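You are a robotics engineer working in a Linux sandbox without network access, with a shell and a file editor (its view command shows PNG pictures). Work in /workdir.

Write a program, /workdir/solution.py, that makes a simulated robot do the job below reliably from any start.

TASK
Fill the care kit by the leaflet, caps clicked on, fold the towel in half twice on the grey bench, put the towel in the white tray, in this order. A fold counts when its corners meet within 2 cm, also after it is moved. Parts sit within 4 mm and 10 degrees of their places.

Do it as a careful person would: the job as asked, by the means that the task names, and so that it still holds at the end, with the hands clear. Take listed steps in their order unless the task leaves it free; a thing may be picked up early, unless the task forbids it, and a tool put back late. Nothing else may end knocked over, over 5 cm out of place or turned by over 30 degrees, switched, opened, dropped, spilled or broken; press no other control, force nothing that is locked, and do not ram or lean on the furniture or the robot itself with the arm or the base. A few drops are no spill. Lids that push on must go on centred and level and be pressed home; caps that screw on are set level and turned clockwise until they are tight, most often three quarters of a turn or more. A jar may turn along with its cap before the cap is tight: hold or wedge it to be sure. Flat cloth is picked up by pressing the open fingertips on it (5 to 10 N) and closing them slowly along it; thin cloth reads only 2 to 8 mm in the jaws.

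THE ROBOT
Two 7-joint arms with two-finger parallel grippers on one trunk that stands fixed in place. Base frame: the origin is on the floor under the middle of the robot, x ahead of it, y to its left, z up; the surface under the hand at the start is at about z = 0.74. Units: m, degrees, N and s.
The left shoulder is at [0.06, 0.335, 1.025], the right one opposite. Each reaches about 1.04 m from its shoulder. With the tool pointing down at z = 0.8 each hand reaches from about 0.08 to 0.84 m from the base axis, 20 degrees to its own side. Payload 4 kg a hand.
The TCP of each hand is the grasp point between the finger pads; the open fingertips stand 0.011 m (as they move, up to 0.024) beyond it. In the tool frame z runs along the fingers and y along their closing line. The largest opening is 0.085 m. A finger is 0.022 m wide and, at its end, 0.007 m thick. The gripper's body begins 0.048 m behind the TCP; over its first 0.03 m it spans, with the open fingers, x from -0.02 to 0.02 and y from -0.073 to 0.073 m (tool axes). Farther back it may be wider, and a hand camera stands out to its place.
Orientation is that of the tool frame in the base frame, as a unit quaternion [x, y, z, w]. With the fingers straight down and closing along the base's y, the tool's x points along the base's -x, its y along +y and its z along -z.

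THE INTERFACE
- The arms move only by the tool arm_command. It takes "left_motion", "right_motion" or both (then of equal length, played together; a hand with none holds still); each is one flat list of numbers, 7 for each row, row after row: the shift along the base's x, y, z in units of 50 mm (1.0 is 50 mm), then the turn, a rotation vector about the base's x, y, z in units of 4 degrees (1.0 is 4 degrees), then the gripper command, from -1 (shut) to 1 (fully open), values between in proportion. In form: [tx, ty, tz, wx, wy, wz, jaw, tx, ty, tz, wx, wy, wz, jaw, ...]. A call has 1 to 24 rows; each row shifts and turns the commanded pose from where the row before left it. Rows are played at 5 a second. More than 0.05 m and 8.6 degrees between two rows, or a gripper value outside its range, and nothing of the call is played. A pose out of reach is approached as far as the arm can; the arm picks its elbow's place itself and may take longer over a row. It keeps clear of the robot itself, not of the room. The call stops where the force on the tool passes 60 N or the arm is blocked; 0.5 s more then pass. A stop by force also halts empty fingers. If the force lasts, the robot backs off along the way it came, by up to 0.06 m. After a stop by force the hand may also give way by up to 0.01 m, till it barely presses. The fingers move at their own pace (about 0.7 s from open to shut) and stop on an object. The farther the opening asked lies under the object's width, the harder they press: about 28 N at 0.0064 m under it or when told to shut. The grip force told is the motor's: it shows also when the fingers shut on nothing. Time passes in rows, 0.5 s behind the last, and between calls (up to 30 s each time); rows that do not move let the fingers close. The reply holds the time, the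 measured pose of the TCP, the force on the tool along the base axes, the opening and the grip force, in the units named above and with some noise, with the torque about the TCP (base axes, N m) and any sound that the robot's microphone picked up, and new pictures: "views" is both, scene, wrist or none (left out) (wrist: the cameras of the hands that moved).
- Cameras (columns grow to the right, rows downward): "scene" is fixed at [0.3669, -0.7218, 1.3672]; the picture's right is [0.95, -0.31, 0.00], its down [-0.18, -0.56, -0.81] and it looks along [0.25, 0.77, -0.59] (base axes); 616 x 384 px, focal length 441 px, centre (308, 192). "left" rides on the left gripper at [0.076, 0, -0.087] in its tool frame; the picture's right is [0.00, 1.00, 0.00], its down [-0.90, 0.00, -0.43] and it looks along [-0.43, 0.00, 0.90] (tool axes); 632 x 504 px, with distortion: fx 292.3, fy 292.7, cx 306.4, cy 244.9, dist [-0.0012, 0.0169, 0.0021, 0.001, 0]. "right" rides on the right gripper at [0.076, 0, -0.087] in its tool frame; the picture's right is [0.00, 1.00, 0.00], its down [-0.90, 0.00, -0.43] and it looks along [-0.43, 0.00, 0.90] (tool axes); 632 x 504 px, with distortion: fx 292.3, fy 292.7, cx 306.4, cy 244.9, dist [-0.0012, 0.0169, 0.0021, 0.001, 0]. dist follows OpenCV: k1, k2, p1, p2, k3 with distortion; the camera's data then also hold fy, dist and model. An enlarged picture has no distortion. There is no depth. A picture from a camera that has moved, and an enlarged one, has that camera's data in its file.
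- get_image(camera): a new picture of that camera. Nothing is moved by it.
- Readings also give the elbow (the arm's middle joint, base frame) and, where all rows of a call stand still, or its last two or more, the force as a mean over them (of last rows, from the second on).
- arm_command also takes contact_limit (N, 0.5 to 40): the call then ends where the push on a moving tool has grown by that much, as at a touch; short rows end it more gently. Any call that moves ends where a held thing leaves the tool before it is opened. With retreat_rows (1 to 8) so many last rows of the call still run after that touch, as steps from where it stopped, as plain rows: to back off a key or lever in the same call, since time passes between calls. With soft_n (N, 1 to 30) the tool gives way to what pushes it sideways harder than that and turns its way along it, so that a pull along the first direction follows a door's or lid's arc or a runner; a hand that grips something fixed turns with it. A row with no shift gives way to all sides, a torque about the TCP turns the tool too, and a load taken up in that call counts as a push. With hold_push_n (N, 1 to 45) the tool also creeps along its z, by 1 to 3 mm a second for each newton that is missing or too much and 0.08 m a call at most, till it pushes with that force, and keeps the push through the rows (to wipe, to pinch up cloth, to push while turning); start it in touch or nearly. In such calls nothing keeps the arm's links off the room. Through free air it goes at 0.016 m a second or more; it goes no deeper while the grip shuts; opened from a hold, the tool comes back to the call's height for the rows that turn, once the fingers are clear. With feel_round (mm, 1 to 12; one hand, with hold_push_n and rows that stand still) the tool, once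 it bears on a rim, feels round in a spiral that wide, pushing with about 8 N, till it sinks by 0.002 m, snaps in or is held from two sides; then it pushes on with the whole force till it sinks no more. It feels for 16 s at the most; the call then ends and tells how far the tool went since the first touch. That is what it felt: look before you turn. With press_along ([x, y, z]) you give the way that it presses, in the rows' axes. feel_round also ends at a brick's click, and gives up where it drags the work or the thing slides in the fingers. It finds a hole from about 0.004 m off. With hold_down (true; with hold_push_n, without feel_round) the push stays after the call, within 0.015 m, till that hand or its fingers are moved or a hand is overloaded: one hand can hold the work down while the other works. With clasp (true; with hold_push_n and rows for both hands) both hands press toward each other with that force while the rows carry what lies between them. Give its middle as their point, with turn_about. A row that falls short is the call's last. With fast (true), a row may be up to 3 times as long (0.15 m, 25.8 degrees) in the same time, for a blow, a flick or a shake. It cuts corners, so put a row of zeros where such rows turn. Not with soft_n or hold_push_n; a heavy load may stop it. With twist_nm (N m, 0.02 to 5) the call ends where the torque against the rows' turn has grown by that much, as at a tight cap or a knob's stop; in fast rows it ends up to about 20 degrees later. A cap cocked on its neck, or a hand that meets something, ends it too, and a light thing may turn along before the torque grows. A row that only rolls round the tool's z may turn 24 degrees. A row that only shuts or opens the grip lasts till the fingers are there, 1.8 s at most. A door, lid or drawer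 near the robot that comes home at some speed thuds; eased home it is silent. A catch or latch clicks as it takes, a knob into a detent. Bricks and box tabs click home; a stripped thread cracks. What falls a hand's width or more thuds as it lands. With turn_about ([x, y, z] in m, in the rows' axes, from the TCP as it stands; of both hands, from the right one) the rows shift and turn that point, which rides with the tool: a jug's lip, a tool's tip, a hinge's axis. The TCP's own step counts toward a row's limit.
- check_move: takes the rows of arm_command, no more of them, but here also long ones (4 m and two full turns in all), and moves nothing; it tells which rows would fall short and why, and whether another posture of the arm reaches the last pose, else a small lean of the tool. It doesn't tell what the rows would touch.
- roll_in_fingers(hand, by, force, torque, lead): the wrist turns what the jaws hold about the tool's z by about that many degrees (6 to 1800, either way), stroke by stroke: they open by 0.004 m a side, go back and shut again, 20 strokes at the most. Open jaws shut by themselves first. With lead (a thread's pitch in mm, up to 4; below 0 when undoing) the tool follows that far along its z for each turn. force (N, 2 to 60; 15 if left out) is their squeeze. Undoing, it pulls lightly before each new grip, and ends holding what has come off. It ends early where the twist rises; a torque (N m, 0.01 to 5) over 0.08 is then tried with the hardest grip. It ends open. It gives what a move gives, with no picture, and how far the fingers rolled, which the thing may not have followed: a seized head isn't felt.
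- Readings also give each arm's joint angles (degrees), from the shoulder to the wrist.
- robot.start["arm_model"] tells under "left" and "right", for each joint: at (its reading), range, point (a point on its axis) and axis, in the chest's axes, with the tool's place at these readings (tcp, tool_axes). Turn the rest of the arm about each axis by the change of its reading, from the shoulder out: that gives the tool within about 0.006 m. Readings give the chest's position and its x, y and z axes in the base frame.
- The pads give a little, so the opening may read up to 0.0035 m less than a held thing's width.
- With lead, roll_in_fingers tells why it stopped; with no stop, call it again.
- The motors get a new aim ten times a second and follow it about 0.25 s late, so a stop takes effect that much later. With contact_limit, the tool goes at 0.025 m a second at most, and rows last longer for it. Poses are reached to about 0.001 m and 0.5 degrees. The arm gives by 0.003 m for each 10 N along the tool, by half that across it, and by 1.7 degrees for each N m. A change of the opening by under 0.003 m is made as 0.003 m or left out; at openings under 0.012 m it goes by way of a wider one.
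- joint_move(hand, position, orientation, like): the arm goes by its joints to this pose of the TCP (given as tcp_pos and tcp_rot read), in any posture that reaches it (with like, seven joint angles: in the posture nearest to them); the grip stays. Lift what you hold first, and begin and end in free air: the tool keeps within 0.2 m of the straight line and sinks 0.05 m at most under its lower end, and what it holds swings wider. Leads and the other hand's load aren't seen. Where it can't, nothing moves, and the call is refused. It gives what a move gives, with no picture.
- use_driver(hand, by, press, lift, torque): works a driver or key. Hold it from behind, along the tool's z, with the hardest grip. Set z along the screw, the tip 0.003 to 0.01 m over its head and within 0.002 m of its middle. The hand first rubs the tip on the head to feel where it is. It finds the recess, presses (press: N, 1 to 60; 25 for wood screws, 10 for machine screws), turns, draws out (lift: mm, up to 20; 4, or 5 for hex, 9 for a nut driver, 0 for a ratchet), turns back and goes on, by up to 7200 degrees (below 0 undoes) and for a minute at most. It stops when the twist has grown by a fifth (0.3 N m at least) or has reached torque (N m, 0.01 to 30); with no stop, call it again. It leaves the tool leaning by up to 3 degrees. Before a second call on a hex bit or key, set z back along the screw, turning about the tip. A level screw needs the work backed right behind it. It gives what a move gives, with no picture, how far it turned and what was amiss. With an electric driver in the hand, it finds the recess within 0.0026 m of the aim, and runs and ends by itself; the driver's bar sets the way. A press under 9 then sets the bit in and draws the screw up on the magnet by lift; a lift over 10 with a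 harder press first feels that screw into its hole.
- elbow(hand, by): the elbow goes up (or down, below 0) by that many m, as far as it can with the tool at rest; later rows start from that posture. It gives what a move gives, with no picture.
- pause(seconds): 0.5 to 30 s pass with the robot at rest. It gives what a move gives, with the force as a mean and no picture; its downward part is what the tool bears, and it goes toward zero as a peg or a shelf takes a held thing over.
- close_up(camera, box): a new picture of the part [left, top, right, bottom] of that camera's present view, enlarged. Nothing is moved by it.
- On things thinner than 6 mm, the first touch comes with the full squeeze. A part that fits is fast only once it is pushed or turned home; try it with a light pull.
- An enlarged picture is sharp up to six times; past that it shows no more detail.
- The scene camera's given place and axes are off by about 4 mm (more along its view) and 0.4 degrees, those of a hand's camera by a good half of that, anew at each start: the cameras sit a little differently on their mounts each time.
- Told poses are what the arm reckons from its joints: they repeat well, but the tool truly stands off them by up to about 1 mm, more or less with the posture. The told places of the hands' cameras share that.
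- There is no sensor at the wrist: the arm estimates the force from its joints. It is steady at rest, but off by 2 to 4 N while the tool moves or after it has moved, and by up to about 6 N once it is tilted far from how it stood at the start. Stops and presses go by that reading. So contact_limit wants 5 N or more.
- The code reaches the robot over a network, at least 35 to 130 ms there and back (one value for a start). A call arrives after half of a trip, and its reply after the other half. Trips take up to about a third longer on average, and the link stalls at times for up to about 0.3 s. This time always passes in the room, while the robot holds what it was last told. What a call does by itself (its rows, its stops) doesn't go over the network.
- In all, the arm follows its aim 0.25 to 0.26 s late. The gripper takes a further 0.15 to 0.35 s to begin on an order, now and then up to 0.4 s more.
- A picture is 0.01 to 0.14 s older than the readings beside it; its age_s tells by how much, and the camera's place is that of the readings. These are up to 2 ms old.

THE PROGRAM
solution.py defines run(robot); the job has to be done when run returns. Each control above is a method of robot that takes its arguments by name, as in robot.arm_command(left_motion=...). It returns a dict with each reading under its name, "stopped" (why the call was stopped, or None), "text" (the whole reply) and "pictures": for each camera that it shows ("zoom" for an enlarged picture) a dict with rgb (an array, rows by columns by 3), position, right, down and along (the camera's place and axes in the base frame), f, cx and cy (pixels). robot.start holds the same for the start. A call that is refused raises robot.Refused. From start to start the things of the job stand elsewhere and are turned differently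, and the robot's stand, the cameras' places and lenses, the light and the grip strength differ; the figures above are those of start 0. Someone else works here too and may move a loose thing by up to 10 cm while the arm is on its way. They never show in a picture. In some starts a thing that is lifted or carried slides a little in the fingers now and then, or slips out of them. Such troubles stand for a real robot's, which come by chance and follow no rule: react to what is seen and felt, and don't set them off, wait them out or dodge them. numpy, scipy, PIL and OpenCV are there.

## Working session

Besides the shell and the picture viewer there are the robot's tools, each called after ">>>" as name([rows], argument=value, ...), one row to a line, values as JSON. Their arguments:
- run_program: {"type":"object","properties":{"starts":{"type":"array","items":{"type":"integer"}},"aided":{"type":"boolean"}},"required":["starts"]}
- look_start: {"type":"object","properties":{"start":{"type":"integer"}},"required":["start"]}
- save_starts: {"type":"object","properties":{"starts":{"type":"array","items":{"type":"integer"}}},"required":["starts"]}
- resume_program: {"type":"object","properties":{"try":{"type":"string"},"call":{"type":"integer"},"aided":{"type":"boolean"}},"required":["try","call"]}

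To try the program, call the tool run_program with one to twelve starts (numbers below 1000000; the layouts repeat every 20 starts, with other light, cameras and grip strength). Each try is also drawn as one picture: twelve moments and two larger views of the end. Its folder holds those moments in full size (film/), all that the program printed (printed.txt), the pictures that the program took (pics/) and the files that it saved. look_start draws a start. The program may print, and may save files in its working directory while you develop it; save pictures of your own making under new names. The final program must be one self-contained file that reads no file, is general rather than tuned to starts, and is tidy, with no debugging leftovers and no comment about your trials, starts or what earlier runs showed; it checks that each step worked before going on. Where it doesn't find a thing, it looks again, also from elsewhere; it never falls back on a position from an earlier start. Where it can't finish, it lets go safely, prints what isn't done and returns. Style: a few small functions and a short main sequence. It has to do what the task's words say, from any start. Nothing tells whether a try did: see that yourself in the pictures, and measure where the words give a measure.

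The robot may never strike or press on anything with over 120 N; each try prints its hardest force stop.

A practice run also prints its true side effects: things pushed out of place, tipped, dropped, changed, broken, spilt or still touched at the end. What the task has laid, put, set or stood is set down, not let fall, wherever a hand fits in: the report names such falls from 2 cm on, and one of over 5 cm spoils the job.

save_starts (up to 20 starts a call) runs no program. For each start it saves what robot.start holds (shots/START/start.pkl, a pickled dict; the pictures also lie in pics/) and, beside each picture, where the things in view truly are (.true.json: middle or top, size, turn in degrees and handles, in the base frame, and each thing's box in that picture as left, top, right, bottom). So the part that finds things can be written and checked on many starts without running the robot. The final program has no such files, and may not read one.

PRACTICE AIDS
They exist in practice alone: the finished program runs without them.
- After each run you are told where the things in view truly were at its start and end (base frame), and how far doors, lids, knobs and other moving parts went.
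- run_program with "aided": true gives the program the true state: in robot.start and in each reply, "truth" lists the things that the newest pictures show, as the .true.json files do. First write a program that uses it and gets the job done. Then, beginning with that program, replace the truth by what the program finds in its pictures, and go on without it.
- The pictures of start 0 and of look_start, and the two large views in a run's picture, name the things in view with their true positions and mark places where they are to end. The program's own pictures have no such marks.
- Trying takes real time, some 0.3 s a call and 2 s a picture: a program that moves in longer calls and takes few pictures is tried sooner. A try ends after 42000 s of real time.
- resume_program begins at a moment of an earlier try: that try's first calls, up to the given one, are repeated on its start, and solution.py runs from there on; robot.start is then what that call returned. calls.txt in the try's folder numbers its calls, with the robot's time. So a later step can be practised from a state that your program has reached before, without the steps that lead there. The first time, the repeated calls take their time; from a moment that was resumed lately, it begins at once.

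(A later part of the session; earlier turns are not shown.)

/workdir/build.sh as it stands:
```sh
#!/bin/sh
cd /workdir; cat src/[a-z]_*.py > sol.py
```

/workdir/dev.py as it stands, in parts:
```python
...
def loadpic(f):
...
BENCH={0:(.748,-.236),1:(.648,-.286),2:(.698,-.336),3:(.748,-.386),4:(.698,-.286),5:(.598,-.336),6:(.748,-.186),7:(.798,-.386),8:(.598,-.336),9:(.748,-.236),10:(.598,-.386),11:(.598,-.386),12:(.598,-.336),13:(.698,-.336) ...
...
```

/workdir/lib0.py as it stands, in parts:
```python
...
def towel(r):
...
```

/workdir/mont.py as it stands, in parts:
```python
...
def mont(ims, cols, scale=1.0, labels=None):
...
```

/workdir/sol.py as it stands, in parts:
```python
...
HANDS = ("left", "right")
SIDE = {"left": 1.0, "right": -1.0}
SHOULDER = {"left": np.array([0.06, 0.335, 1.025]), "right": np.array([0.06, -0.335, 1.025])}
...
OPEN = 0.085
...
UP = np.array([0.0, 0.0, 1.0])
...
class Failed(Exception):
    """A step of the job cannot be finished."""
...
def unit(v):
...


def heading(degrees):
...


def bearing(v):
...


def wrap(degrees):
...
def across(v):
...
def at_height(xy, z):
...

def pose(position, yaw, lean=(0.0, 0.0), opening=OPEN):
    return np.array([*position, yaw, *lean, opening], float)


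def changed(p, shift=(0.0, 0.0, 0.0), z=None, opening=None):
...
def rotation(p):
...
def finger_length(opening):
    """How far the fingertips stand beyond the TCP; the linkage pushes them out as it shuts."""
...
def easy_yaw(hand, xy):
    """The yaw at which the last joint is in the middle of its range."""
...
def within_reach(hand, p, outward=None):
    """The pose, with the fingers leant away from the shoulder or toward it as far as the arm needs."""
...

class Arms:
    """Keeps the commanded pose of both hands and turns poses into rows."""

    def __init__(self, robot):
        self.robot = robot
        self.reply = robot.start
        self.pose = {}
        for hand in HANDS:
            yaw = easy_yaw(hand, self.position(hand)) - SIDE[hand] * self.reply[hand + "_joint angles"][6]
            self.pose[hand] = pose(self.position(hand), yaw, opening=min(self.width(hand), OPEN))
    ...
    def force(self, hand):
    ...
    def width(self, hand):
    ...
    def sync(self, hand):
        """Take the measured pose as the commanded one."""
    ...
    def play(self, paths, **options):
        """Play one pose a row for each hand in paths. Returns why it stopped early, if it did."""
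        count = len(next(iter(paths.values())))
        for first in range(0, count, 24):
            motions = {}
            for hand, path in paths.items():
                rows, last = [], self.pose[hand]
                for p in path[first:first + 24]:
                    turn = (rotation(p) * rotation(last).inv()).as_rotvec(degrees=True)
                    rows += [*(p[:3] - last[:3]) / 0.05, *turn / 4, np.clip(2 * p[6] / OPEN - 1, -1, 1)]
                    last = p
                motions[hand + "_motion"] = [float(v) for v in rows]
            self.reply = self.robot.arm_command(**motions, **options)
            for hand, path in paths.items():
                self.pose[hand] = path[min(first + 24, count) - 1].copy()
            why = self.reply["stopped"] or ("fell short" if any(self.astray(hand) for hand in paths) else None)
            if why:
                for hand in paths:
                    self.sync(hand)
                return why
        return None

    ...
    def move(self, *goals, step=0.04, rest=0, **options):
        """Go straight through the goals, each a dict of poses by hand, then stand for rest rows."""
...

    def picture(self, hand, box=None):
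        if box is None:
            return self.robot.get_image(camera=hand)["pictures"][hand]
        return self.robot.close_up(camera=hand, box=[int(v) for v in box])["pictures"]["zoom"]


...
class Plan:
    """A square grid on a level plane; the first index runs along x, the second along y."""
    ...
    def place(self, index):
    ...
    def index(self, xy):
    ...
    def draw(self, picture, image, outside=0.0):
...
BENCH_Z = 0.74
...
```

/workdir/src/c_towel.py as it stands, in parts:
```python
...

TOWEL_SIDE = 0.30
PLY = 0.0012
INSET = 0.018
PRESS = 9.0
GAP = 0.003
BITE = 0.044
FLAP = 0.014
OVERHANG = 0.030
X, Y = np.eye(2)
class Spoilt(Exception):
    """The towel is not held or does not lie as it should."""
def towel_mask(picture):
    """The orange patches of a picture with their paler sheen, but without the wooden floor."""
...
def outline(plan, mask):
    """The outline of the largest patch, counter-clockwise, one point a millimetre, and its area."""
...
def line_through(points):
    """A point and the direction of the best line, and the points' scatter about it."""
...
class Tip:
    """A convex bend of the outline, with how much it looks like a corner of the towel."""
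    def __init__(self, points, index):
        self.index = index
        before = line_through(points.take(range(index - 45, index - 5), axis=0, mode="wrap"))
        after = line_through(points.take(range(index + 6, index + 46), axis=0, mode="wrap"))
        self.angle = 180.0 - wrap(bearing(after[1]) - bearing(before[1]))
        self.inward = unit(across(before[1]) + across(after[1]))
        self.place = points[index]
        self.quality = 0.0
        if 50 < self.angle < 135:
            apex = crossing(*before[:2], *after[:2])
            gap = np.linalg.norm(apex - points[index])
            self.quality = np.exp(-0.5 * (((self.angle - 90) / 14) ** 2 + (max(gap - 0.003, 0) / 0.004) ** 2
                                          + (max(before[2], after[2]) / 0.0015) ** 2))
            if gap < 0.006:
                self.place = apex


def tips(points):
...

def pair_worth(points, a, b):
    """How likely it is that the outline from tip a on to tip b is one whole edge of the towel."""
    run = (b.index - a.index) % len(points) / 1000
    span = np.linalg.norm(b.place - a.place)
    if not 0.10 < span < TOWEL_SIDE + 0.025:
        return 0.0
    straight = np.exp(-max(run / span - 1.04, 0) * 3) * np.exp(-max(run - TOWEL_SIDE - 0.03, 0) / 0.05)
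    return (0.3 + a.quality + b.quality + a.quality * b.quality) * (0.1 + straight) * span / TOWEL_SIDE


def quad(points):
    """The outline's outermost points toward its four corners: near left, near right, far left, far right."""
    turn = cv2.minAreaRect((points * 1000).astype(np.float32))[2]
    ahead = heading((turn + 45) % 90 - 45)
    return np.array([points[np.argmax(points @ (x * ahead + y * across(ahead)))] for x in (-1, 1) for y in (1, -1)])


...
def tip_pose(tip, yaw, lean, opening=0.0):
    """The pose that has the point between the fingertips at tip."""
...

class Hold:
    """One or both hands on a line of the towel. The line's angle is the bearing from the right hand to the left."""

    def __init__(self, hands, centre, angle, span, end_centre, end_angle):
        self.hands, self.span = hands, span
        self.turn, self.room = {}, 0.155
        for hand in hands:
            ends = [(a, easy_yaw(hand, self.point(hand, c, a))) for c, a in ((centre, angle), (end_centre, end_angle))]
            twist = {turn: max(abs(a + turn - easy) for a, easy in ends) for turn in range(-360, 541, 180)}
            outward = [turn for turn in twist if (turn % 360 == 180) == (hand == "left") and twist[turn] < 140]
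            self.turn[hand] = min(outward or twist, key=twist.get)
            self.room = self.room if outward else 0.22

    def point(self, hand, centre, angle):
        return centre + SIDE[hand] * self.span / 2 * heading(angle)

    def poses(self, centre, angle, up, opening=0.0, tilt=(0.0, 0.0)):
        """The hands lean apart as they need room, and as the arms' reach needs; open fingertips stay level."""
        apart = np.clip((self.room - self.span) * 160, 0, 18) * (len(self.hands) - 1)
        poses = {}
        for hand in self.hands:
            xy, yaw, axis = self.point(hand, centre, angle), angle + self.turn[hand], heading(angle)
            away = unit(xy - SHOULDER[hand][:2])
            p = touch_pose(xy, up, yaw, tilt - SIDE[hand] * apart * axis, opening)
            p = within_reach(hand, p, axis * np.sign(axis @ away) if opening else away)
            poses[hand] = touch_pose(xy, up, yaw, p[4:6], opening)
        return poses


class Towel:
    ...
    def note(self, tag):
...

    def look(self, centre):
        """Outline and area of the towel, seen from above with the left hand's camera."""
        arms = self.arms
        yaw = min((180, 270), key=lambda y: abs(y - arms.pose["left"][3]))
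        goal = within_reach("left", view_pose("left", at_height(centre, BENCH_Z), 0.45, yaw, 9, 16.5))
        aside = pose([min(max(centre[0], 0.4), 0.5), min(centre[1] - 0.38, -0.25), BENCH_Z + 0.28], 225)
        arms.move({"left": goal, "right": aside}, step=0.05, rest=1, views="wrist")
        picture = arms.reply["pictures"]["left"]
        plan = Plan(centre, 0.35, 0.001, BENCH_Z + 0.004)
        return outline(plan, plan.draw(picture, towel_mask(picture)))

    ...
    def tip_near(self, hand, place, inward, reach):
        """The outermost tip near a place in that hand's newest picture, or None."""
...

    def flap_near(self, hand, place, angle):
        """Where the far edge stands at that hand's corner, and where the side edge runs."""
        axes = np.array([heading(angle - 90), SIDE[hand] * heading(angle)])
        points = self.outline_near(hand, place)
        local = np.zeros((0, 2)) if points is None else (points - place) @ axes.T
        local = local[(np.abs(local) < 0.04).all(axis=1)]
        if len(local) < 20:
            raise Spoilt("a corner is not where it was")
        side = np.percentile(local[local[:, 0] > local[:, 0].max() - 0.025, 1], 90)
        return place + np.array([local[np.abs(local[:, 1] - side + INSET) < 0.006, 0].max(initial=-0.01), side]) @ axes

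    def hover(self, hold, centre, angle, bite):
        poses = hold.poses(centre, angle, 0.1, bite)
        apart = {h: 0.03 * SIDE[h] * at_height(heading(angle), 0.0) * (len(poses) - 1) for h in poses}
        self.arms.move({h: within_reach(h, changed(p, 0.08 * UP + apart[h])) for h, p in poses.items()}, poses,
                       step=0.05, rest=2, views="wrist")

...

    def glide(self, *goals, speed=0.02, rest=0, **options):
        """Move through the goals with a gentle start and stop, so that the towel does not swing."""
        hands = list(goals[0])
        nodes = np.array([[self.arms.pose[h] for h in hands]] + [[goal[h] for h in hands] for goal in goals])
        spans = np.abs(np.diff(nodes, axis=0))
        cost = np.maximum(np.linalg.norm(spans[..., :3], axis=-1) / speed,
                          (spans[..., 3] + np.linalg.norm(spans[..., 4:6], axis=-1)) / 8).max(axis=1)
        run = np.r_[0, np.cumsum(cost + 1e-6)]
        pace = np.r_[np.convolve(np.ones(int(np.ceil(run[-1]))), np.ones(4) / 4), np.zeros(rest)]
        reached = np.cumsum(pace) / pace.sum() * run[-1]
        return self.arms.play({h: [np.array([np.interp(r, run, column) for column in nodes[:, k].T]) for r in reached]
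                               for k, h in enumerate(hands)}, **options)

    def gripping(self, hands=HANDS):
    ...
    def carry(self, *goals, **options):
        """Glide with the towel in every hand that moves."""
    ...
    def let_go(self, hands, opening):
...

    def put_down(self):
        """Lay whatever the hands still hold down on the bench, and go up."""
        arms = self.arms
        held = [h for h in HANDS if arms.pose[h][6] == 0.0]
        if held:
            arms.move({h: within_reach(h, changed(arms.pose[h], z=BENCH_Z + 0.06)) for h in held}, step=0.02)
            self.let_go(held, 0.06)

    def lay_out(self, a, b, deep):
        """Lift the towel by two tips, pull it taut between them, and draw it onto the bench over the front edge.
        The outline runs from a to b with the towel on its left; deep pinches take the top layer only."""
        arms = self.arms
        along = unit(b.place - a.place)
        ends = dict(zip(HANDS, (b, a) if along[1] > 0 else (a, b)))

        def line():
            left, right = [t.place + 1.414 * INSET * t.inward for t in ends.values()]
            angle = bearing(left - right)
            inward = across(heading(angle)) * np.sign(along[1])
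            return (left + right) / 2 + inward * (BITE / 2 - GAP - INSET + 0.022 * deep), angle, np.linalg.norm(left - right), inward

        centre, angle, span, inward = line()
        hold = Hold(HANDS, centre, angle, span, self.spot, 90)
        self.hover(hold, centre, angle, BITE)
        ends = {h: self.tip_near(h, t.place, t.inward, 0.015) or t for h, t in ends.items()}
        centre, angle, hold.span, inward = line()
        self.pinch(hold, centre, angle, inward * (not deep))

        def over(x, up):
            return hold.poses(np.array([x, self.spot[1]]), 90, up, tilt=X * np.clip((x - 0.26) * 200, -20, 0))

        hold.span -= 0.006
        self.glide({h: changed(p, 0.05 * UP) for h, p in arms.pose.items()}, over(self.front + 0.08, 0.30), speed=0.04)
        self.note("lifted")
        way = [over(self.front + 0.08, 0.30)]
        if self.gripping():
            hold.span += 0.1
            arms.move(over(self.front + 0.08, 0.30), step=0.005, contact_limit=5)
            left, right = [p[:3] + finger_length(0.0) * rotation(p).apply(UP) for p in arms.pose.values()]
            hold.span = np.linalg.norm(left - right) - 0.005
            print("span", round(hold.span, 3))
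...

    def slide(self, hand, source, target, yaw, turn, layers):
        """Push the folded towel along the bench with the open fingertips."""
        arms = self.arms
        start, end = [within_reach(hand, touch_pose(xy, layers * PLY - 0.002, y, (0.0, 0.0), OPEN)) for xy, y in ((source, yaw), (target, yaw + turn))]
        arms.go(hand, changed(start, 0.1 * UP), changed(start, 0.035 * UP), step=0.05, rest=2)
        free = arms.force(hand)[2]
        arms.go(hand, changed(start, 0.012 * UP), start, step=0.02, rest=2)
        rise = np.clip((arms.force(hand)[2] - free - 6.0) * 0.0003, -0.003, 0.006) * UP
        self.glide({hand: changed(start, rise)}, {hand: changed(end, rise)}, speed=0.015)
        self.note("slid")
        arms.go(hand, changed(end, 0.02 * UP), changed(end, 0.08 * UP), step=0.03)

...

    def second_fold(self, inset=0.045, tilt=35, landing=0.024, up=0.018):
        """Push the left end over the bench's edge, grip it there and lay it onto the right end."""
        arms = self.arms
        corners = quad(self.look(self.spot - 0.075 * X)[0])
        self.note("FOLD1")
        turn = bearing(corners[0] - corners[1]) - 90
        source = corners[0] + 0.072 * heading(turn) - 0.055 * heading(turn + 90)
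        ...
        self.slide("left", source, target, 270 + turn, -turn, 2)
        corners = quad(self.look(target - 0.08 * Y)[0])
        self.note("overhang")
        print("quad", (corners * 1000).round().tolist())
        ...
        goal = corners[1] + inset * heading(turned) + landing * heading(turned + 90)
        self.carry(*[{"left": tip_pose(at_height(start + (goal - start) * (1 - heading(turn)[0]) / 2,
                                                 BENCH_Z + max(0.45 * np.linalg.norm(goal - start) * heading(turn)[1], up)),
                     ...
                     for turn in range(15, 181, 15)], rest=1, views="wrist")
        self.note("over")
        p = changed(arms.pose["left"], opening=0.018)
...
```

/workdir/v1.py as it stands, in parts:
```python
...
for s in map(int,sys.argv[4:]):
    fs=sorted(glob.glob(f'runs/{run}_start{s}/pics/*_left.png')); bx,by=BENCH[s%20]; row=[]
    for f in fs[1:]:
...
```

View /workdir/viz/a.png

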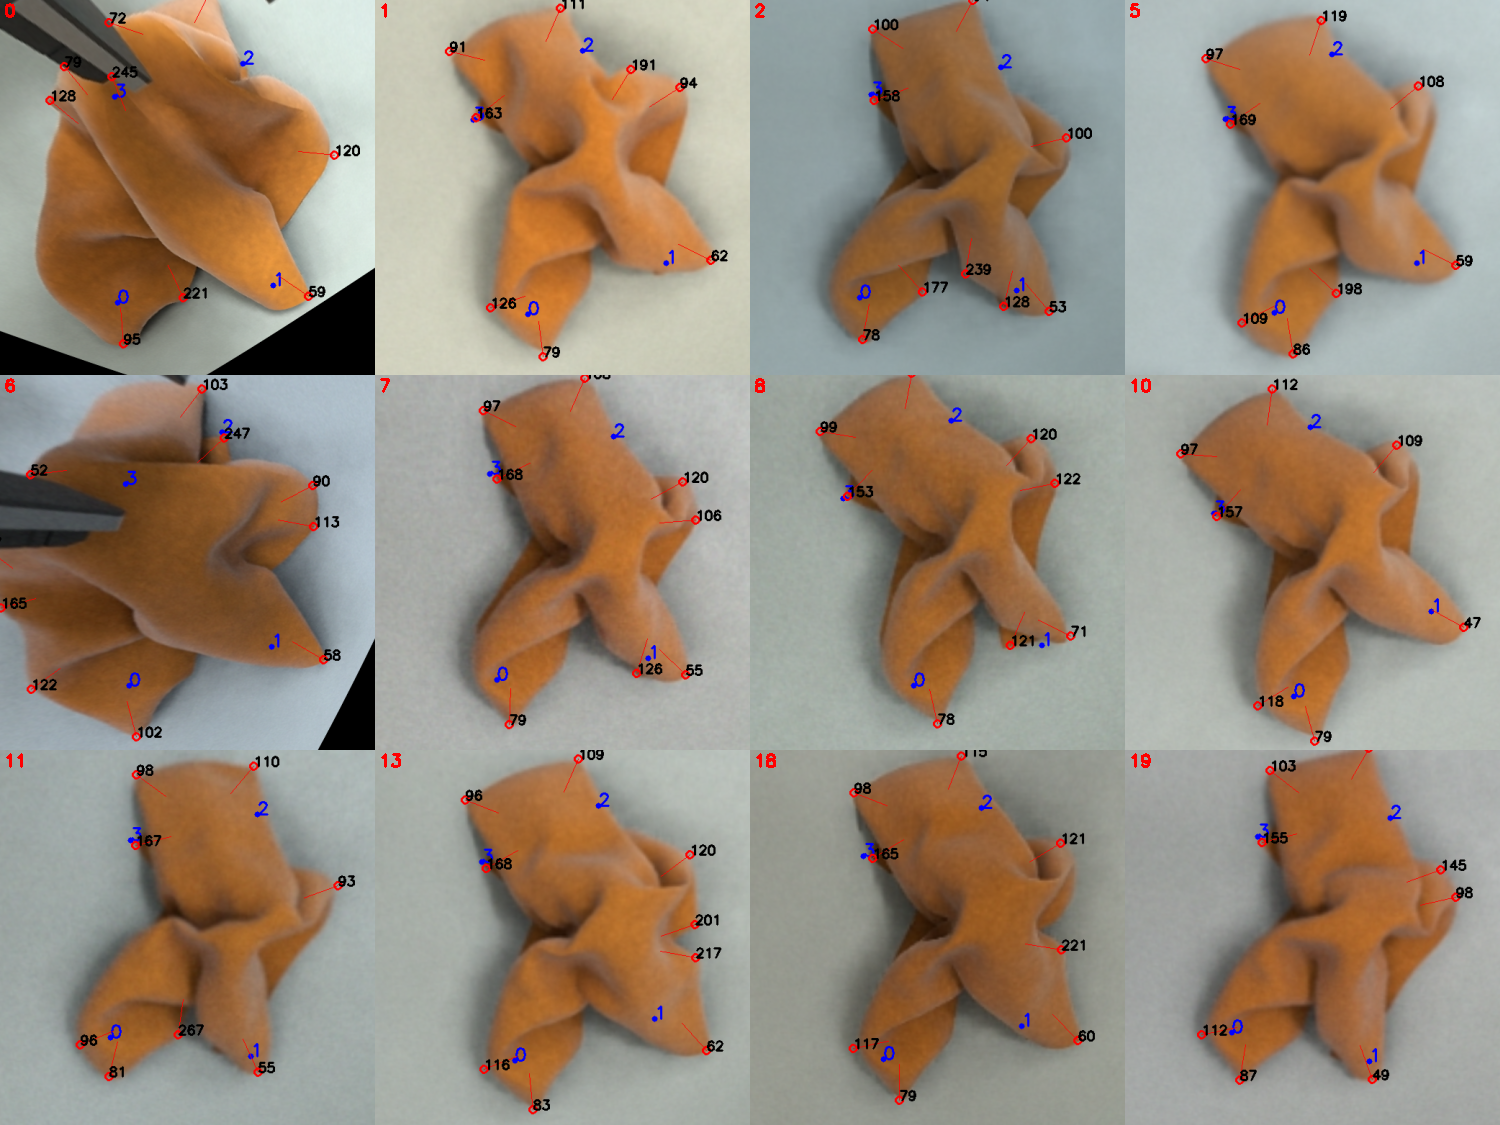

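```bash
cd /workdir && python3 - <<'E'
import json
for run,t0,t1 in(('040_start8',108,122),('040_start11',112,121),('040_start11',288,299),('040_start7',334,345),('040_start13',208,220)):
    for l in open(f'runs/{run}/joints.jsonl'):
        d=json.loads(l)
        if t0<d['t']<t1: print(run,d['t'],d['rows'],[(h[0],d[h]['p'],[round(j) for j in d[h]['j']]) for h in('left','right') if h in d])
E
python3 tl.py 040_start13 | sed -n '/^FOLD1/,/^END/p' | cut -c1-170
```

```text
040_start8 110.5 24 [('l', [0.3167, 0.3278, 0.7439], [111, -61, 145, 128, -4, 30, 46])]
040_start8 112.5 7 [('l', [0.3167, 0.3054, 0.7781], [111, -57, 141, 131, -6, 30, 42])]
040_start8 114.2 5 [('l', [0.3169, 0.3224, 0.7764], [109, -57, 141, 129, -5, 32, 43])]
040_start8 119.1 24 [('l', [0.3196, 0.1528, 0.8674], [175, -55, 97, 118, 56, 85, -102])]
040_start8 120.2 4 [('l', [0.3214, 0.1538, 0.8511], [175, -58, 97, 119, 59, 85, -105])]
040_start11 112.5 5 [('l', [0.323, 0.2726, 0.7764], [-12, 50, 26, 133, -66, 63, 101])]
040_start11 116.8 22 [('l', [0.334, 0.0496, 0.8342], [91, 65, 60, 84, -20, 84, -30])]
040_start11 118.0 2 [('l', [0.3331, 0.0496, 0.7994], [90, 68, 58, 84, -22, 81, -30])]
040_start11 119.8 2 [('l', [0.3331, 0.0497, 0.7991], [90, 68, 58, 84, -22, 81, -30])]
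040_start11 288.7 5 [('l', [0.3075, 0.272, 0.7765], [116, -56, 143, 137, -16, 22, 51])]
040_start11 293.6 22 [('l', [0.3084, 0.1071, 0.8643], [176, -51, 99, 119, 55, 73, -104])]
040_start11 294.6 4 [('l', [0.3099, 0.1078, 0.8488], [176, -56, 97, 120, 60, 76, -108])]
040_start11 296.2 2 [('l', [0.3098, 0.1078, 0.8483], [175, -56, 97, 120, 60, 76, -108])]
040_start11 298.0 6 [('l', [0.3103, 0.1082, 0.9389], [171, -49, 86, 113, 49, 85, -100])]
040_start7 335.4 5 [('l', [0.4556, 0.2717, 0.7776], [-20, 50, 4, 111, -56, 57, 71])]
040_start7 339.4 24 [('l', [0.4587, 0.0515, 0.8528], [72, 61, 46, 70, -7, 82, -30])]
040_start7 340.6 3 [('l', [0.4588, 0.0519, 0.7994], [71, 65, 44, 71, -9, 78, -32])]
040_start7 342.4 2 [('l', [0.4585, 0.0519, 0.7993], [71, 65, 44, 71, -9, 77, -32])]
040_start7 344.2 6 [('l', [0.4589, 0.052, 0.8899], [72, 58, 47, 68, -6, 86, -28])]
040_start13 209.1 7 [('l', [0.3949, 0.3039, 0.7798], [-31, 48, -1, 118, -50, 52, 75])]
040_start13 210.6 5 [('l', [0.3952, 0.3217, 0.7778], [-33, 49, 0, 117, -48, 54, 75])]
040_start13 215.8 22 [('l', [0.3957, 0.0523, 0.7788], [75, 60, 37, 84, -6, 69, -39])]
040_start13 216.9 1 [('l', [0.3958, 0.052, 0.779], [75, 60, 37, 83, -6, 69, -39])]
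FOLD1 191.9 l(436,60,353) F-2 w85.3 r(436,-259,280) F-1 w84.8 [[348,275,1],[341,-14,13],[333,-8,17],[349,279,2]] 0.51 0.758
slid 198.3 l(419,280,13) F5 w85.3 r(436,-259,279) F-0 w84.8 [[345,334,-9],[361,44,14],[349,49,14],[346,340,-6]] 0.5 0.757
overhang 201.4 l(419,140,354) F-0 w85.3 r(419,-251,280) F-1 w84.8 [[345,329,-19],[361,45,14],[349,50,14],[346,334,-19]] 0.5 0.757
quad [[350.0,325.0],[349.0,46.0],[491.0,331.0],[488.0,35.0]]
gripped 210.6 l(395,322,38) F0 w2.4 r(419,-251,280) F-1 w84.8 [[352,328,20],[361,45,14],[349,50,14],[350,326,38]] 0.49 0.783
over 215.8 l(396,52,39) F-1 w2.4 r(419,-251,280) F-0 w84.8 [[346,57,34],[358,41,9],[342,48,1],[350,42,32]] 0.26 0.789
off 220.4 l(394,30,132) F-1 w17.6 r(419,-251,280) F-1 w84.8 [[346,47,12],[356,40,6],[341,48,1],[349,33,10]] 0.26 0.786
F2 variant 0
FOLD2 222.3 l(358,116,353) F-1 w84.8 r(421,-264,280) F-0 w84.8 [[346,47,12],[356,40,6],[341,48,1],[349,33,10]] 0.26 0.786
quad [[337.0,181.0],[350.0,33.0],[487.0,178.0],[491.0,39.0]]
carry variant 1
down 234.7 l(421,549,311) F-2 w84.8 r(372,62,18) F6 w70.4 [[347,48,12],[356,41,6],[341,49,1],[350,34,10]] 0.26 0.786
shut 238.2 l(421,549,311) F-2 w84.8 r(372,97,28) F10 w7.1 [[351,96,43],[361,92,2],[348,87,7],[352,92,17]] 0.22 0.786
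carried 241.6 l(421,549,311) F-1 w84.8 r(453,184,244) F-1 w6.0 [[432,184,260],[442,179,219],[428,177,222],[433,180,234]] 0.12 1.0
laid 245.6 l(421,549,311) F-1 w84.8 r(372,96,33) F2 w6.4 [[350,96,49],[361,91,7],[347,87,12],[352,92,23]] 0.22 0.789
open 248.9  [[338,69,16],[364,84,1],[345,69,1],[352,66,1]] 0.24 0.773
END 253.9 l(360,103,354) F-2 w84.8 r(422,-278,281) F-0 w85.3 [[338,69,16],[364,84,1],[345,69,1],[352,66,1]] 0.24 0.773
```

```bash
cd /workdir && python3 - <<'E'
import cv2,glob
from mont import mont
from dev import *
# left side of the bench in the first look picture of every layout
ims=[];lab=[]
for s in (0,1,2,5,6,7,8,10,11,13,18,19):
    ims.append(cv2.imread(f'runs/040_start{s}/pics/001_left.png')); lab.append(s)
cv2.imwrite('viz/a.png',mont(ims,4,0.6,lab))
E
```

```text
(no output)
```

View /workdir/viz/a.png

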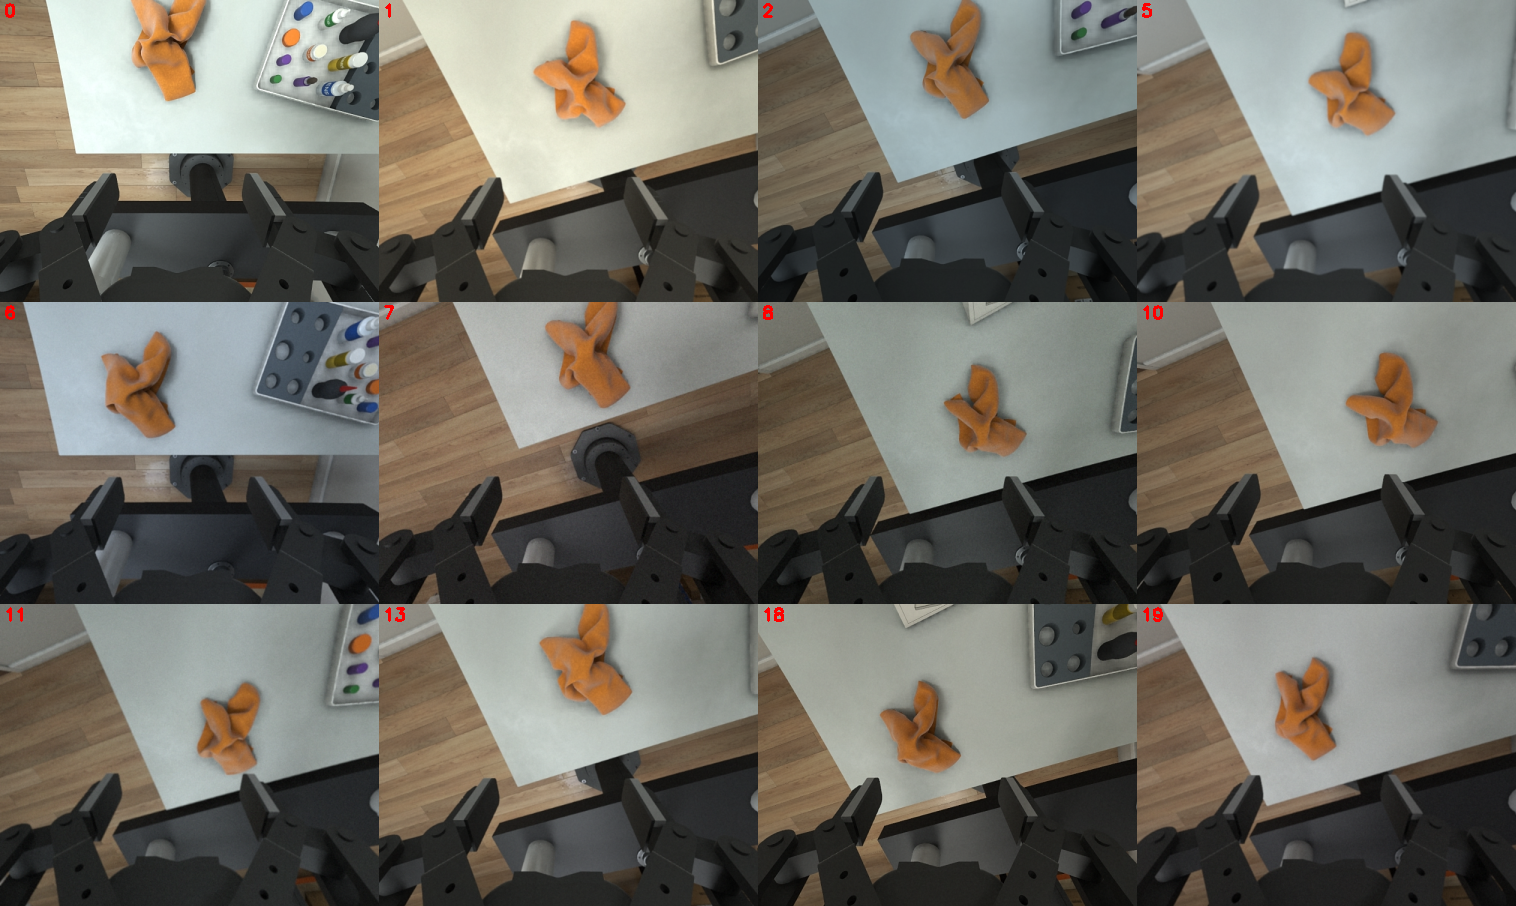

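```bash
cd /workdir && cp src/c_towel.py old_c_towel4.py && python3 - <<'E'
import re
a=open('src/a_base.py').read()
a=a.replace('''class Arms:
    """Keeps''','''def rows(start, path):
    """The rows of arm_command that lead from a pose through the poses of a path."""
    numbers = []
    for last, p in zip([start, *path], path):
        turn = (rotation(p) * rotation(last).inv()).as_rotvec(degrees=True)
        numbers += [*(p[:3] - last[:3]) / 0.05, *turn / 4, np.clip(2 * p[6] / OPEN - 1, -1, 1)]
    return [float(v) for v in numbers]


class Arms:
    """Keeps''')
a=a.replace('''            motions = {}
            for hand, path in paths.items():
                rows, last = [], self.pose[hand]
                for p in path[first:first + 24]:
                    turn = (rotation(p) * rotation(last).inv()).as_rotvec(degrees=True)
                    rows += [*(p[:3] - last[:3]) / 0.05, *turn / 4, np.clip(2 * p[6] / OPEN - 1, -1, 1)]
                    last = p
                motions[hand + "_motion"] = [float(v) for v in rows]
''','''            motions = {hand + "_motion": rows(self.pose[hand], path[first:first + 24]) for hand, path in paths.items()}
''')
a=a.replace('''    def picture(self, hand, box=None):''','''    def reaches(self, *goals):
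        """Whether the hands could go straight through the goals, eight at the most."""
        motions = {}
        for hand in goals[0]:
            nodes = [self.pose[hand]] + [goal[hand] for goal in goals]
            motions[hand + "_motion"] = rows(nodes[0], [p for a, b in zip(nodes, nodes[1:]) for p in np.linspace(a, b, 4)[1:]])
        try:
            return "short" not in self.robot.check_move(**motions)["text"]
        except self.robot.Refused:
            return False

    def untwist(self, hand, p):
        """Go to a pose by the joints, with the elbow out, if the arm has wound itself round its shoulder."""
        joints = self.reply[hand + "_joint angles"]
        toward = -SIDE[hand] * bearing(self.pose[hand][:2] - SHOULDER[hand][:2])
        if joints[1] > 0 and abs(joints[0] - toward + 10) < 50:
            return
        like = [-SIDE[hand] * bearing(p[:2] - SHOULDER[hand][:2]) - 25, 25, -35, 85, 15, 75, SIDE[hand] * (easy_yaw(hand, p) - p[3])]
        try:
            self.reply = self.robot.joint_move(hand=hand, position=p[:3].tolist(), orientation=rotation(p).as_quat().tolist(),
                                               like=[float(np.clip(j, -170, 170)) for j in like])
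        except self.robot.Refused:
            return
        self.pose[hand] = changed(p, opening=self.pose[hand][6])
        self.sync(hand)

    def picture(self, hand, box=None):''')
open('src/a_base.py','w').write(a)

c=open('src/c_towel.py').read()
# --- tips and pairs
i=c.index('def pair_worth'); j=c.index('def quad')
c=c[:i]+'''def stretch_of(points, first, count):
    """So many points of the outline from the first on, backward if the count is negative."""
    return points.take(range(first, first + count, np.sign(count)), axis=0, mode="wrap")


def bulge(points):
    """How far a stretch of the outline strays from its chord."""
    return np.abs((points - points[0]) @ across(unit(points[-1] - points[0]))).max()


def grips(points, found):
    """Pairs of tips to lift the towel by, each with its worth; from the first to the second the towel is on the left.
    A whole edge is best. A corner and a point of one of its edges bring a whole edge out. A heap is taken by its sharpest tips."""
    for a in found:
        for b in found:
            run, span = (b.index - a.index) % len(points), np.linalg.norm(b.place - a.place)
            if 0.25 < span < 0.325 and run < 350 and bulge(stretch_of(points, a.index, run)) < 0.025 \\
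                    and max(abs(a.angle - 90), abs(b.angle - 90)) < 28 and max(a.quality, b.quality) > 0.3:
                yield 3 + a.quality + b.quality - abs(span - TOWEL_SIDE) / 0.04, a, b
            elif 0.08 < span and run < len(points) / 2:
                yield 1 - (a.angle + b.angle) / 360 - span, a, b
        for way in (1, -1) * int(a.quality > 0.35):
            arm = next((n for n in range(60, 260, 5) if bulge(stretch_of(points, a.index, way * n)) > 0.003 + 2e-5 * n), 260)
            if arm > 125:
                b = Tip(points, (a.index + way * min(arm - 25, 210)) % len(points))
                b.inward, b.quality = 0.707 * across(way * unit(b.place - a.place)), 0.0
                yield (1 + 0.5 * a.quality + arm / 500 + 0.3 * (b.place[1] > a.place[1]), *(a, b)[::way])


'''+c[j:]
c=c.replace("line_through(points.take(range(index - 45, index - 5), axis=0, mode=\"wrap\"))","line_through(stretch_of(points, index - 45, 40))").replace("line_through(points.take(range(index + 6, index + 46), axis=0, mode=\"wrap\"))","line_through(stretch_of(points, index + 6, 40))")
c=c.replace("TOWEL_SIDE = 0.30","TOWEL_SIDE = 0.297").replace("FLAP = 0.014\n","")
# --- look
c=c.replace('''        aside = pose([min(max(centre[0], 0.4), 0.5), min(centre[1] - 0.38, -0.25), BENCH_Z + 0.28], 225)
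        arms.move({"left": goal, "right": aside}, step=0.05, rest=1, views="wrist")
''','''        aside = pose([0.48, min(centre[1] - 0.38, -0.25) - room, BENCH_Z + 0.28], 205)
        arms.move({"left": goal, "right": aside}, step=0.05, rest=1, views="wrist")
        reply = arms.reply
        arms.untwist("right", aside)
        arms.untwist("left", goal)
        if arms.reply is not reply:
            arms.move({"left": goal, "right": aside}, rest=1, views="wrist")
''').replace("def look(self, centre):","def look(self, centre, room=0.0):")
i=c.index('    def flap_near'); j=c.index('    def hover'); c=c[:i]+c[j:]
i=c.index('    def hover'); j=c.index('    def glide')
c=c[:i]+'''    def approach(self, hold, centre, angle, bite):
        """The way to just above a pinch."""
        poses = hold.poses(centre, angle, 0.1, bite)
        apart = {h: 0.03 * SIDE[h] * at_height(heading(angle), 0.0) * (len(poses) - 1) for h in poses}
        return {h: within_reach(h, changed(p, 0.08 * UP + apart[h])) for h, p in poses.items()}, poses

    def sweep(self, poses, opening, shift):
        """Work the fingers slowly to an opening while their tips keep their height and the hands shift."""
        paths = {}
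        for h, p in poses.items():
            steps = int(abs(opening - p[6]) / 0.007) + 1
            shares = np.clip(np.arange(-1, steps + 2) / steps, 0, 1)
            gaps = p[6] + shares * (opening - p[6])
            sway = 0.0006 * rotation(p).apply([1.0, 0.0, 0.0])
            paths[h] = [changed(p, at_height(shift * shares[k], finger_length(gaps[k]) - finger_length(p[6])) + sway * (k % 2), opening=gaps[k + 1])
                        for k in range(steps + 2)]
        if self.arms.play(paths):
            self.arms.move({h: path[-1] for h, path in paths.items()}, rest=2)

    def pinch(self, hold, centre, angle, inward, bite=BITE, layers=1):
        """Press the open fingertips down at centre and shut them. The finger on the inward side,
        which stands on the cloth, keeps its place; the other one sweeps the edge toward it."""
        arms = self.arms
        thickness = layers * PLY * np.linalg.norm(inward)
        poses = hold.poses(centre, angle, thickness / 2 - 0.001 - 0.0003 * PRESS, bite, inward * np.degrees(thickness / (bite + 0.007)))
        arms.move({h: changed(p, 0.04 * UP) for h, p in poses.items()}, rest=2)
        free = {h: arms.force(h)[2] for h in poses}
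        arms.move({h: changed(p, 0.012 * UP) for h, p in poses.items()}, poses, step=0.02, rest=2)
        self.note("down")
        self.sweep({h: changed(p, np.clip((arms.force(h)[2] - free[h] - PRESS) * 0.0003, -0.003, 0.006) * UP) for h, p in poses.items()},
                   0.0, inward * bite / 2)
        self.note("shut")

'''+c[j:]
i=c.index('    def put_down'); j=c.index('    def slide')
c=c[:i]+'''    def put_down(self):
        """Lay whatever the hands still hold down on the bench, and go up."""
        arms = self.arms
        held = [h for h in HANDS if arms.pose[h][6] == 0.0]
        if held:
            inward = max(self.front + 0.15 - min(arms.pose[h][0] for h in held), 0.0) * (arms.pose[held[0]][2] > BENCH_Z + 0.15)
            arms.move(*[{h: within_reach(h, changed(arms.pose[h], (inward, 0.0, 0.0), z=z)) for h in held}
                        for z in (None, BENCH_Z + 0.05)], step=0.025)
            self.let_go(held, 0.05)

    def over(self, hold, x, up):
        """The hands side by side at x, the right one over the right side of the spot."""
        y = self.spot[1] - 0.4 * max(0.26 - hold.span, 0.0)
        return hold.poses(np.array([x, y]), 90, up, tilt=X * np.clip((x - 0.26) * 200, -20, 0))

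    def raised(self, hold, centre, angle):
        """The way up from a pinch to where the towel hangs free."""
        top = np.array([self.front + 0.08, self.spot[1]])
        return [hold.poses(centre + share * (top - centre), angle + share * (90 - angle), up)
                for share, up in ((0.3, 0.16), (0.65, 0.26))] + [self.over(hold, top[0], 0.30)]

    def choose_grip(self, points, skip):
        """The best pair of tips that the hands can take and lay out, after skipping so many."""
        found = [t for t in tips(points) if t.place[0] > self.front + 0.003 and t.place[1] < self.left - 0.003]
        print([((t.place * 1000).round().tolist(), round(t.angle), round(float(t.quality), 2)) for t in found if t.angle < 125])
        options = []
        for worth, a, b in grips(points, found):
            for grip in (Grip(b, a, 1.0), Grip(a, b, -1.0)):
                turn = abs(grip.line()[1] - 90)
                options += [(worth - 0.2 * turn / 90 + 0.1 * grip.way, grip)] * int(turn < 115)
        usable = []
        for worth, grip in sorted(options, key=lambda option: -option[0])[:12]:
            centre, angle, span, _ = grip.line()
            hold = Hold(HANDS, centre, angle, span, self.spot, 90)
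            ok = self.arms.reaches(*self.approach(hold, centre, angle, BITE), hold.poses(centre, angle, 0.0, BITE), *self.raised(hold, centre, angle))
            print("option", round(worth, 2), (centre * 1000).round().tolist(), round(angle), round(span, 3), hold.turn, ok)
            usable += [(worth, grip, hold)] * ok
            if len(usable) > skip:
                break
        if not usable:
            raise Failed("the towel shows no edge that the hands can take")
        return usable[-1]

    def lay_out(self, grip, hold):
        """Lift the towel by two tips, pull it taut between them, and draw it onto the bench over the front edge."""
        arms = self.arms
        arms.move(*self.approach(hold, *grip.line()[:2], BITE), step=0.05, rest=2, views="wrist")
        grip.ends = {h: t.quality > 0.1 and self.tip_near(h, t.place, t.inward, 0.015) or t for h, t in grip.ends.items()}
        centre, angle, hold.span, inward = grip.line()
        self.pinch(hold, centre, angle, inward)
        hold.span -= 0.008
        self.carry(hold.poses(centre + inward * BITE / 2, angle, 0.04), speed=0.02)
        self.carry(*self.raised(hold, centre, angle), speed=0.04)
        self.note("lifted")
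        hold.span += 0.12
        arms.move(self.over(hold, self.front + 0.08, 0.30), step=0.005, contact_limit=5)
        left, right = [p[:3] + finger_length(0.0) * rotation(p).apply(UP) for p in arms.pose.values()]
        hold.span = np.linalg.norm(left - right) - 0.005
        print("span", round(hold.span, 3))
        self.carry(self.over(hold, self.front + 0.06, 0.30))
        end = self.spot[0] + TOWEL_SIDE / 2 - BITE
        why = self.glide(*[self.over(hold, self.front + x, up) for x, up in ((-0.035, 0.28), (-0.035, 0.19), (0.12, 0.09))],
                         self.over(hold, end - 0.04, 0.04), self.over(hold, end, 0.005), rest=1)
        if why or not self.gripping():
            raise Spoilt(why or "the towel is not in the fingers")

    def unpleat(self, backs=(0.012, 0.018, 0.006)):
        """Open the jaws, so that the pleats spring up against the far fingers, and grip the edge by its faces."""
        arms = self.arms
        hands = HANDS
        for back in backs:
            self.sweep({h: arms.pose[h] for h in hands}, 0.056, (back - 0.028) * X)
            self.note("sprung")
            self.sweep({h: arms.pose[h] for h in hands}, 0.0, (0.028 - back / 2) * X)
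            self.note(f"regrip{back * 1000:.0f}")
            hands = [h for h in HANDS if arms.width(h) > 0.002]
            if not hands or not self.gripping():
                break
        return not hands and self.gripping()

    def first_fold(self, hold, power=1.4):
        """Lay the far edge, which the hands hold, onto the near one. Returns the near corners, or None if the towel is not open."""
        arms = self.arms
        far = {h: (p[:3] + finger_length(0.0) * rotation(p).apply(UP))[:2] for h, p in arms.pose.items()}
        near = {h: far[h] + (0.04 - TOWEL_SIDE) * X + SIDE[h] * INSET * Y for h in HANDS}

        def arc(turns):
            goal = {h: near[h] + np.clip(TOWEL_SIDE - np.linalg.norm(far[h] - near[h]), 0.012, 0.05) * X - SIDE[h] * INSET * Y for h in HANDS}
            for turn in turns:
                ahead, rise = np.sign(heading(turn)) * np.abs(heading(turn)) ** (2 / power if turn > 90 else 1)
                left, right = [far[h] + (1 - ahead) / 2 * (goal[h] - far[h]) for h in HANDS]
                hold.span = min(np.linalg.norm(left - right), np.linalg.norm(far["left"] - far["right"]))
                yield hold.poses((left + right) / 2, bearing(left - right), 0.008 + 0.1 * rise)

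        self.carry(*arc(range(15, 91, 15)), rest=1, views="wrist")
        self.note("arc")
        seen = {h: self.tip_near(h, near[h], unit(X - SIDE[h] * Y), 0.04) for h in HANDS}
        if None in seen.values():
            self.carry(*arc(range(75, -1, -15)))
            return None
        near = {h: tip.place for h, tip in seen.items()}
        print("tails", [round(1000 * (TOWEL_SIDE - np.linalg.norm(far[h] - near[h]))) for h in HANDS])
        self.carry(*arc(range(105, 181, 15)), rest=1, views="wrist")
        self.let_go(HANDS, 0.06)
        return near

    def spread_and_fold(self, centre, backs, power):
        """Lay the towel out till it lies open, and fold it once. Returns the near corners."""
        best, stalled = 0.0, 0
        for _ in range(7):
            points, area = self.look(centre)
            self.note(f"look area {area:.4f}")
            centre, best, stalled = self.spot, max(best, area), 0 if area > best + 0.003 or area > 0.078 else stalled + 1
            worth, grip, hold = self.choose_grip(points, stalled // 2 % 2)
            try:
                self.lay_out(grip, hold)
                self.note("drawn")
                if worth > 3 and hold.span > 0.25 and self.unpleat(backs):
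                    near = self.first_fold(hold, power)
                    if near:
                        return near
                self.let_go(HANDS, 0.06)
            except Spoilt as trouble:
                print("SPOILT", trouble)
                self.put_down()
        raise Failed("the towel could not be spread out")

'''+c[j:]
c=c.replace('''class Hold:
''','''class Grip:
    """A tip for each hand. The towel lies to the right of the line from the right hand to the left one, if the way is 1."""

    def __init__(self, left, right, way):
        self.ends, self.way = {"left": left, "right": right}, -way

    def line(self):
        """Centre, angle and span of the two pinches, and the direction into the towel."""
        left, right = [t.place + 1.414 * INSET * t.inward for t in self.ends.values()]
        inward = -self.way * across(unit(left - right))
        return (left + right) / 2 + inward * (BITE / 2 - GAP - INSET), 90 + wrap(bearing(left - right) - 90), np.linalg.norm(left - right), inward


class Hold:
''').replace("self.ends, self.way = {\"left\": left, \"right\": right}, -way","self.ends, self.way = {\"left\": left, \"right\": right}, way").replace("(Grip(b, a, 1.0), Grip(a, b, -1.0))","(Grip(a, b, 1.0), Grip(b, a, -1.0))")
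c=c.replace("corners = quad(self.look(target - 0.08 * Y)[0])","corners = quad(self.look(target - 0.08 * Y, 0.3)[0])")
c=c.replace("def second_fold(self, inset=0.045, tilt=35, landing=0.024, up=0.018):","def second_fold(self, inset=0.045, tilt=35, landing=0.024, up=0.018, power=2.0):")
i=c.index('        self.carry(*[{"left": tip_pose(at_height(start'); j=c.index('        self.note("over")')
c=c[:i]+'''        way = []
        for turn in range(15, 181, 15):
            ahead, rise = np.sign(heading(turn)) * np.abs(heading(turn)) ** (2 / power if turn > 90 else 1)
            tip = at_height(start + (goal - start) * (1 - ahead) / 2, BENCH_Z + up + (0.45 * np.linalg.norm(goal - start) - up) * rise)
            way.append({"left": tip_pose(tip, 180 + turned * turn / 180, np.interp(turn, [45, 135], [-45, tilt]) * heading(90 + turned * turn / 180))})
        self.carry(*way, rest=1, views="wrist")
'''+c[j:]
open('src/c_towel.py','w').write(c)
E
./build.sh; cat > t8.py <<'E'
# offline view of the grip choice on the plan views of a run
from sol import *
from dev import *
from mont import mont
run=sys.argv[1]; n=int(sys.argv[2]); ims=[];lab=[]
for s in map(int,sys.argv[3:]):
    fs=sorted(glob.glob(f'runs/{run}_start{s}/pics/*_left.png')); bx,by=BENCH[s%20]; row=[]; k=-9
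    for f in fs[2:]:
        p=loadpic(f); no=int(f.split('/')[-1][:3])
        if p['position'][2]<1.12 or no-k<4: continue
        k=no; plan=Plan([bx-0.2,by+0.45],0.2,0.001,0.744); im=plan.draw(p,p['rgb'][:,:,::-1].copy())
        big=Plan([bx-0.2,by+0.45],0.35,0.001,0.744); pts,area=outline(big,big.draw(p,towel_mask(p))); opts=[]
        for w,a,b in grips(pts,tips(pts)):
            for g in (Grip(a,b,1.),Grip(b,a,-1.)):
                t=abs(g.line()[1]-90)
                if t<115: opts.append((w-0.2*t/90+0.1*g.way,g))
        opts.sort(key=lambda o:-o[0]); px=lambda q:tuple(plan.index(q).astype(int)[::-1].tolist())
        for (w,g),col in zip(opts[:2],((255,0,0),(0,160,0))):
            c,a,sp,inw=g.line(); cv2.line(im,px(c+sp/2*heading(a)),px(c-sp/2*heading(a)),col,3); cv2.line(im,px(c),px(c+0.03*inw),col,2); cv2.circle(im,px(c-sp/2*heading(a)),8,col,2)
        row.append((im,f'{s}:{k} {opts[0][0]:.1f}' if opts else 'none'))
    row=row[:n]; row+=[(np.zeros((401,401,3),np.uint8),'')]*(n-len(row)); ims+=[r[0] for r in row]; lab+=[r[1] for r in row]
cv2.imwrite('viz/a.png',mont(ims,n,min(1,1500/401/n),lab))
E
python3 t8.py 040 8 0 1 2 5 7 10 13 19
```

```text
(no output)
```

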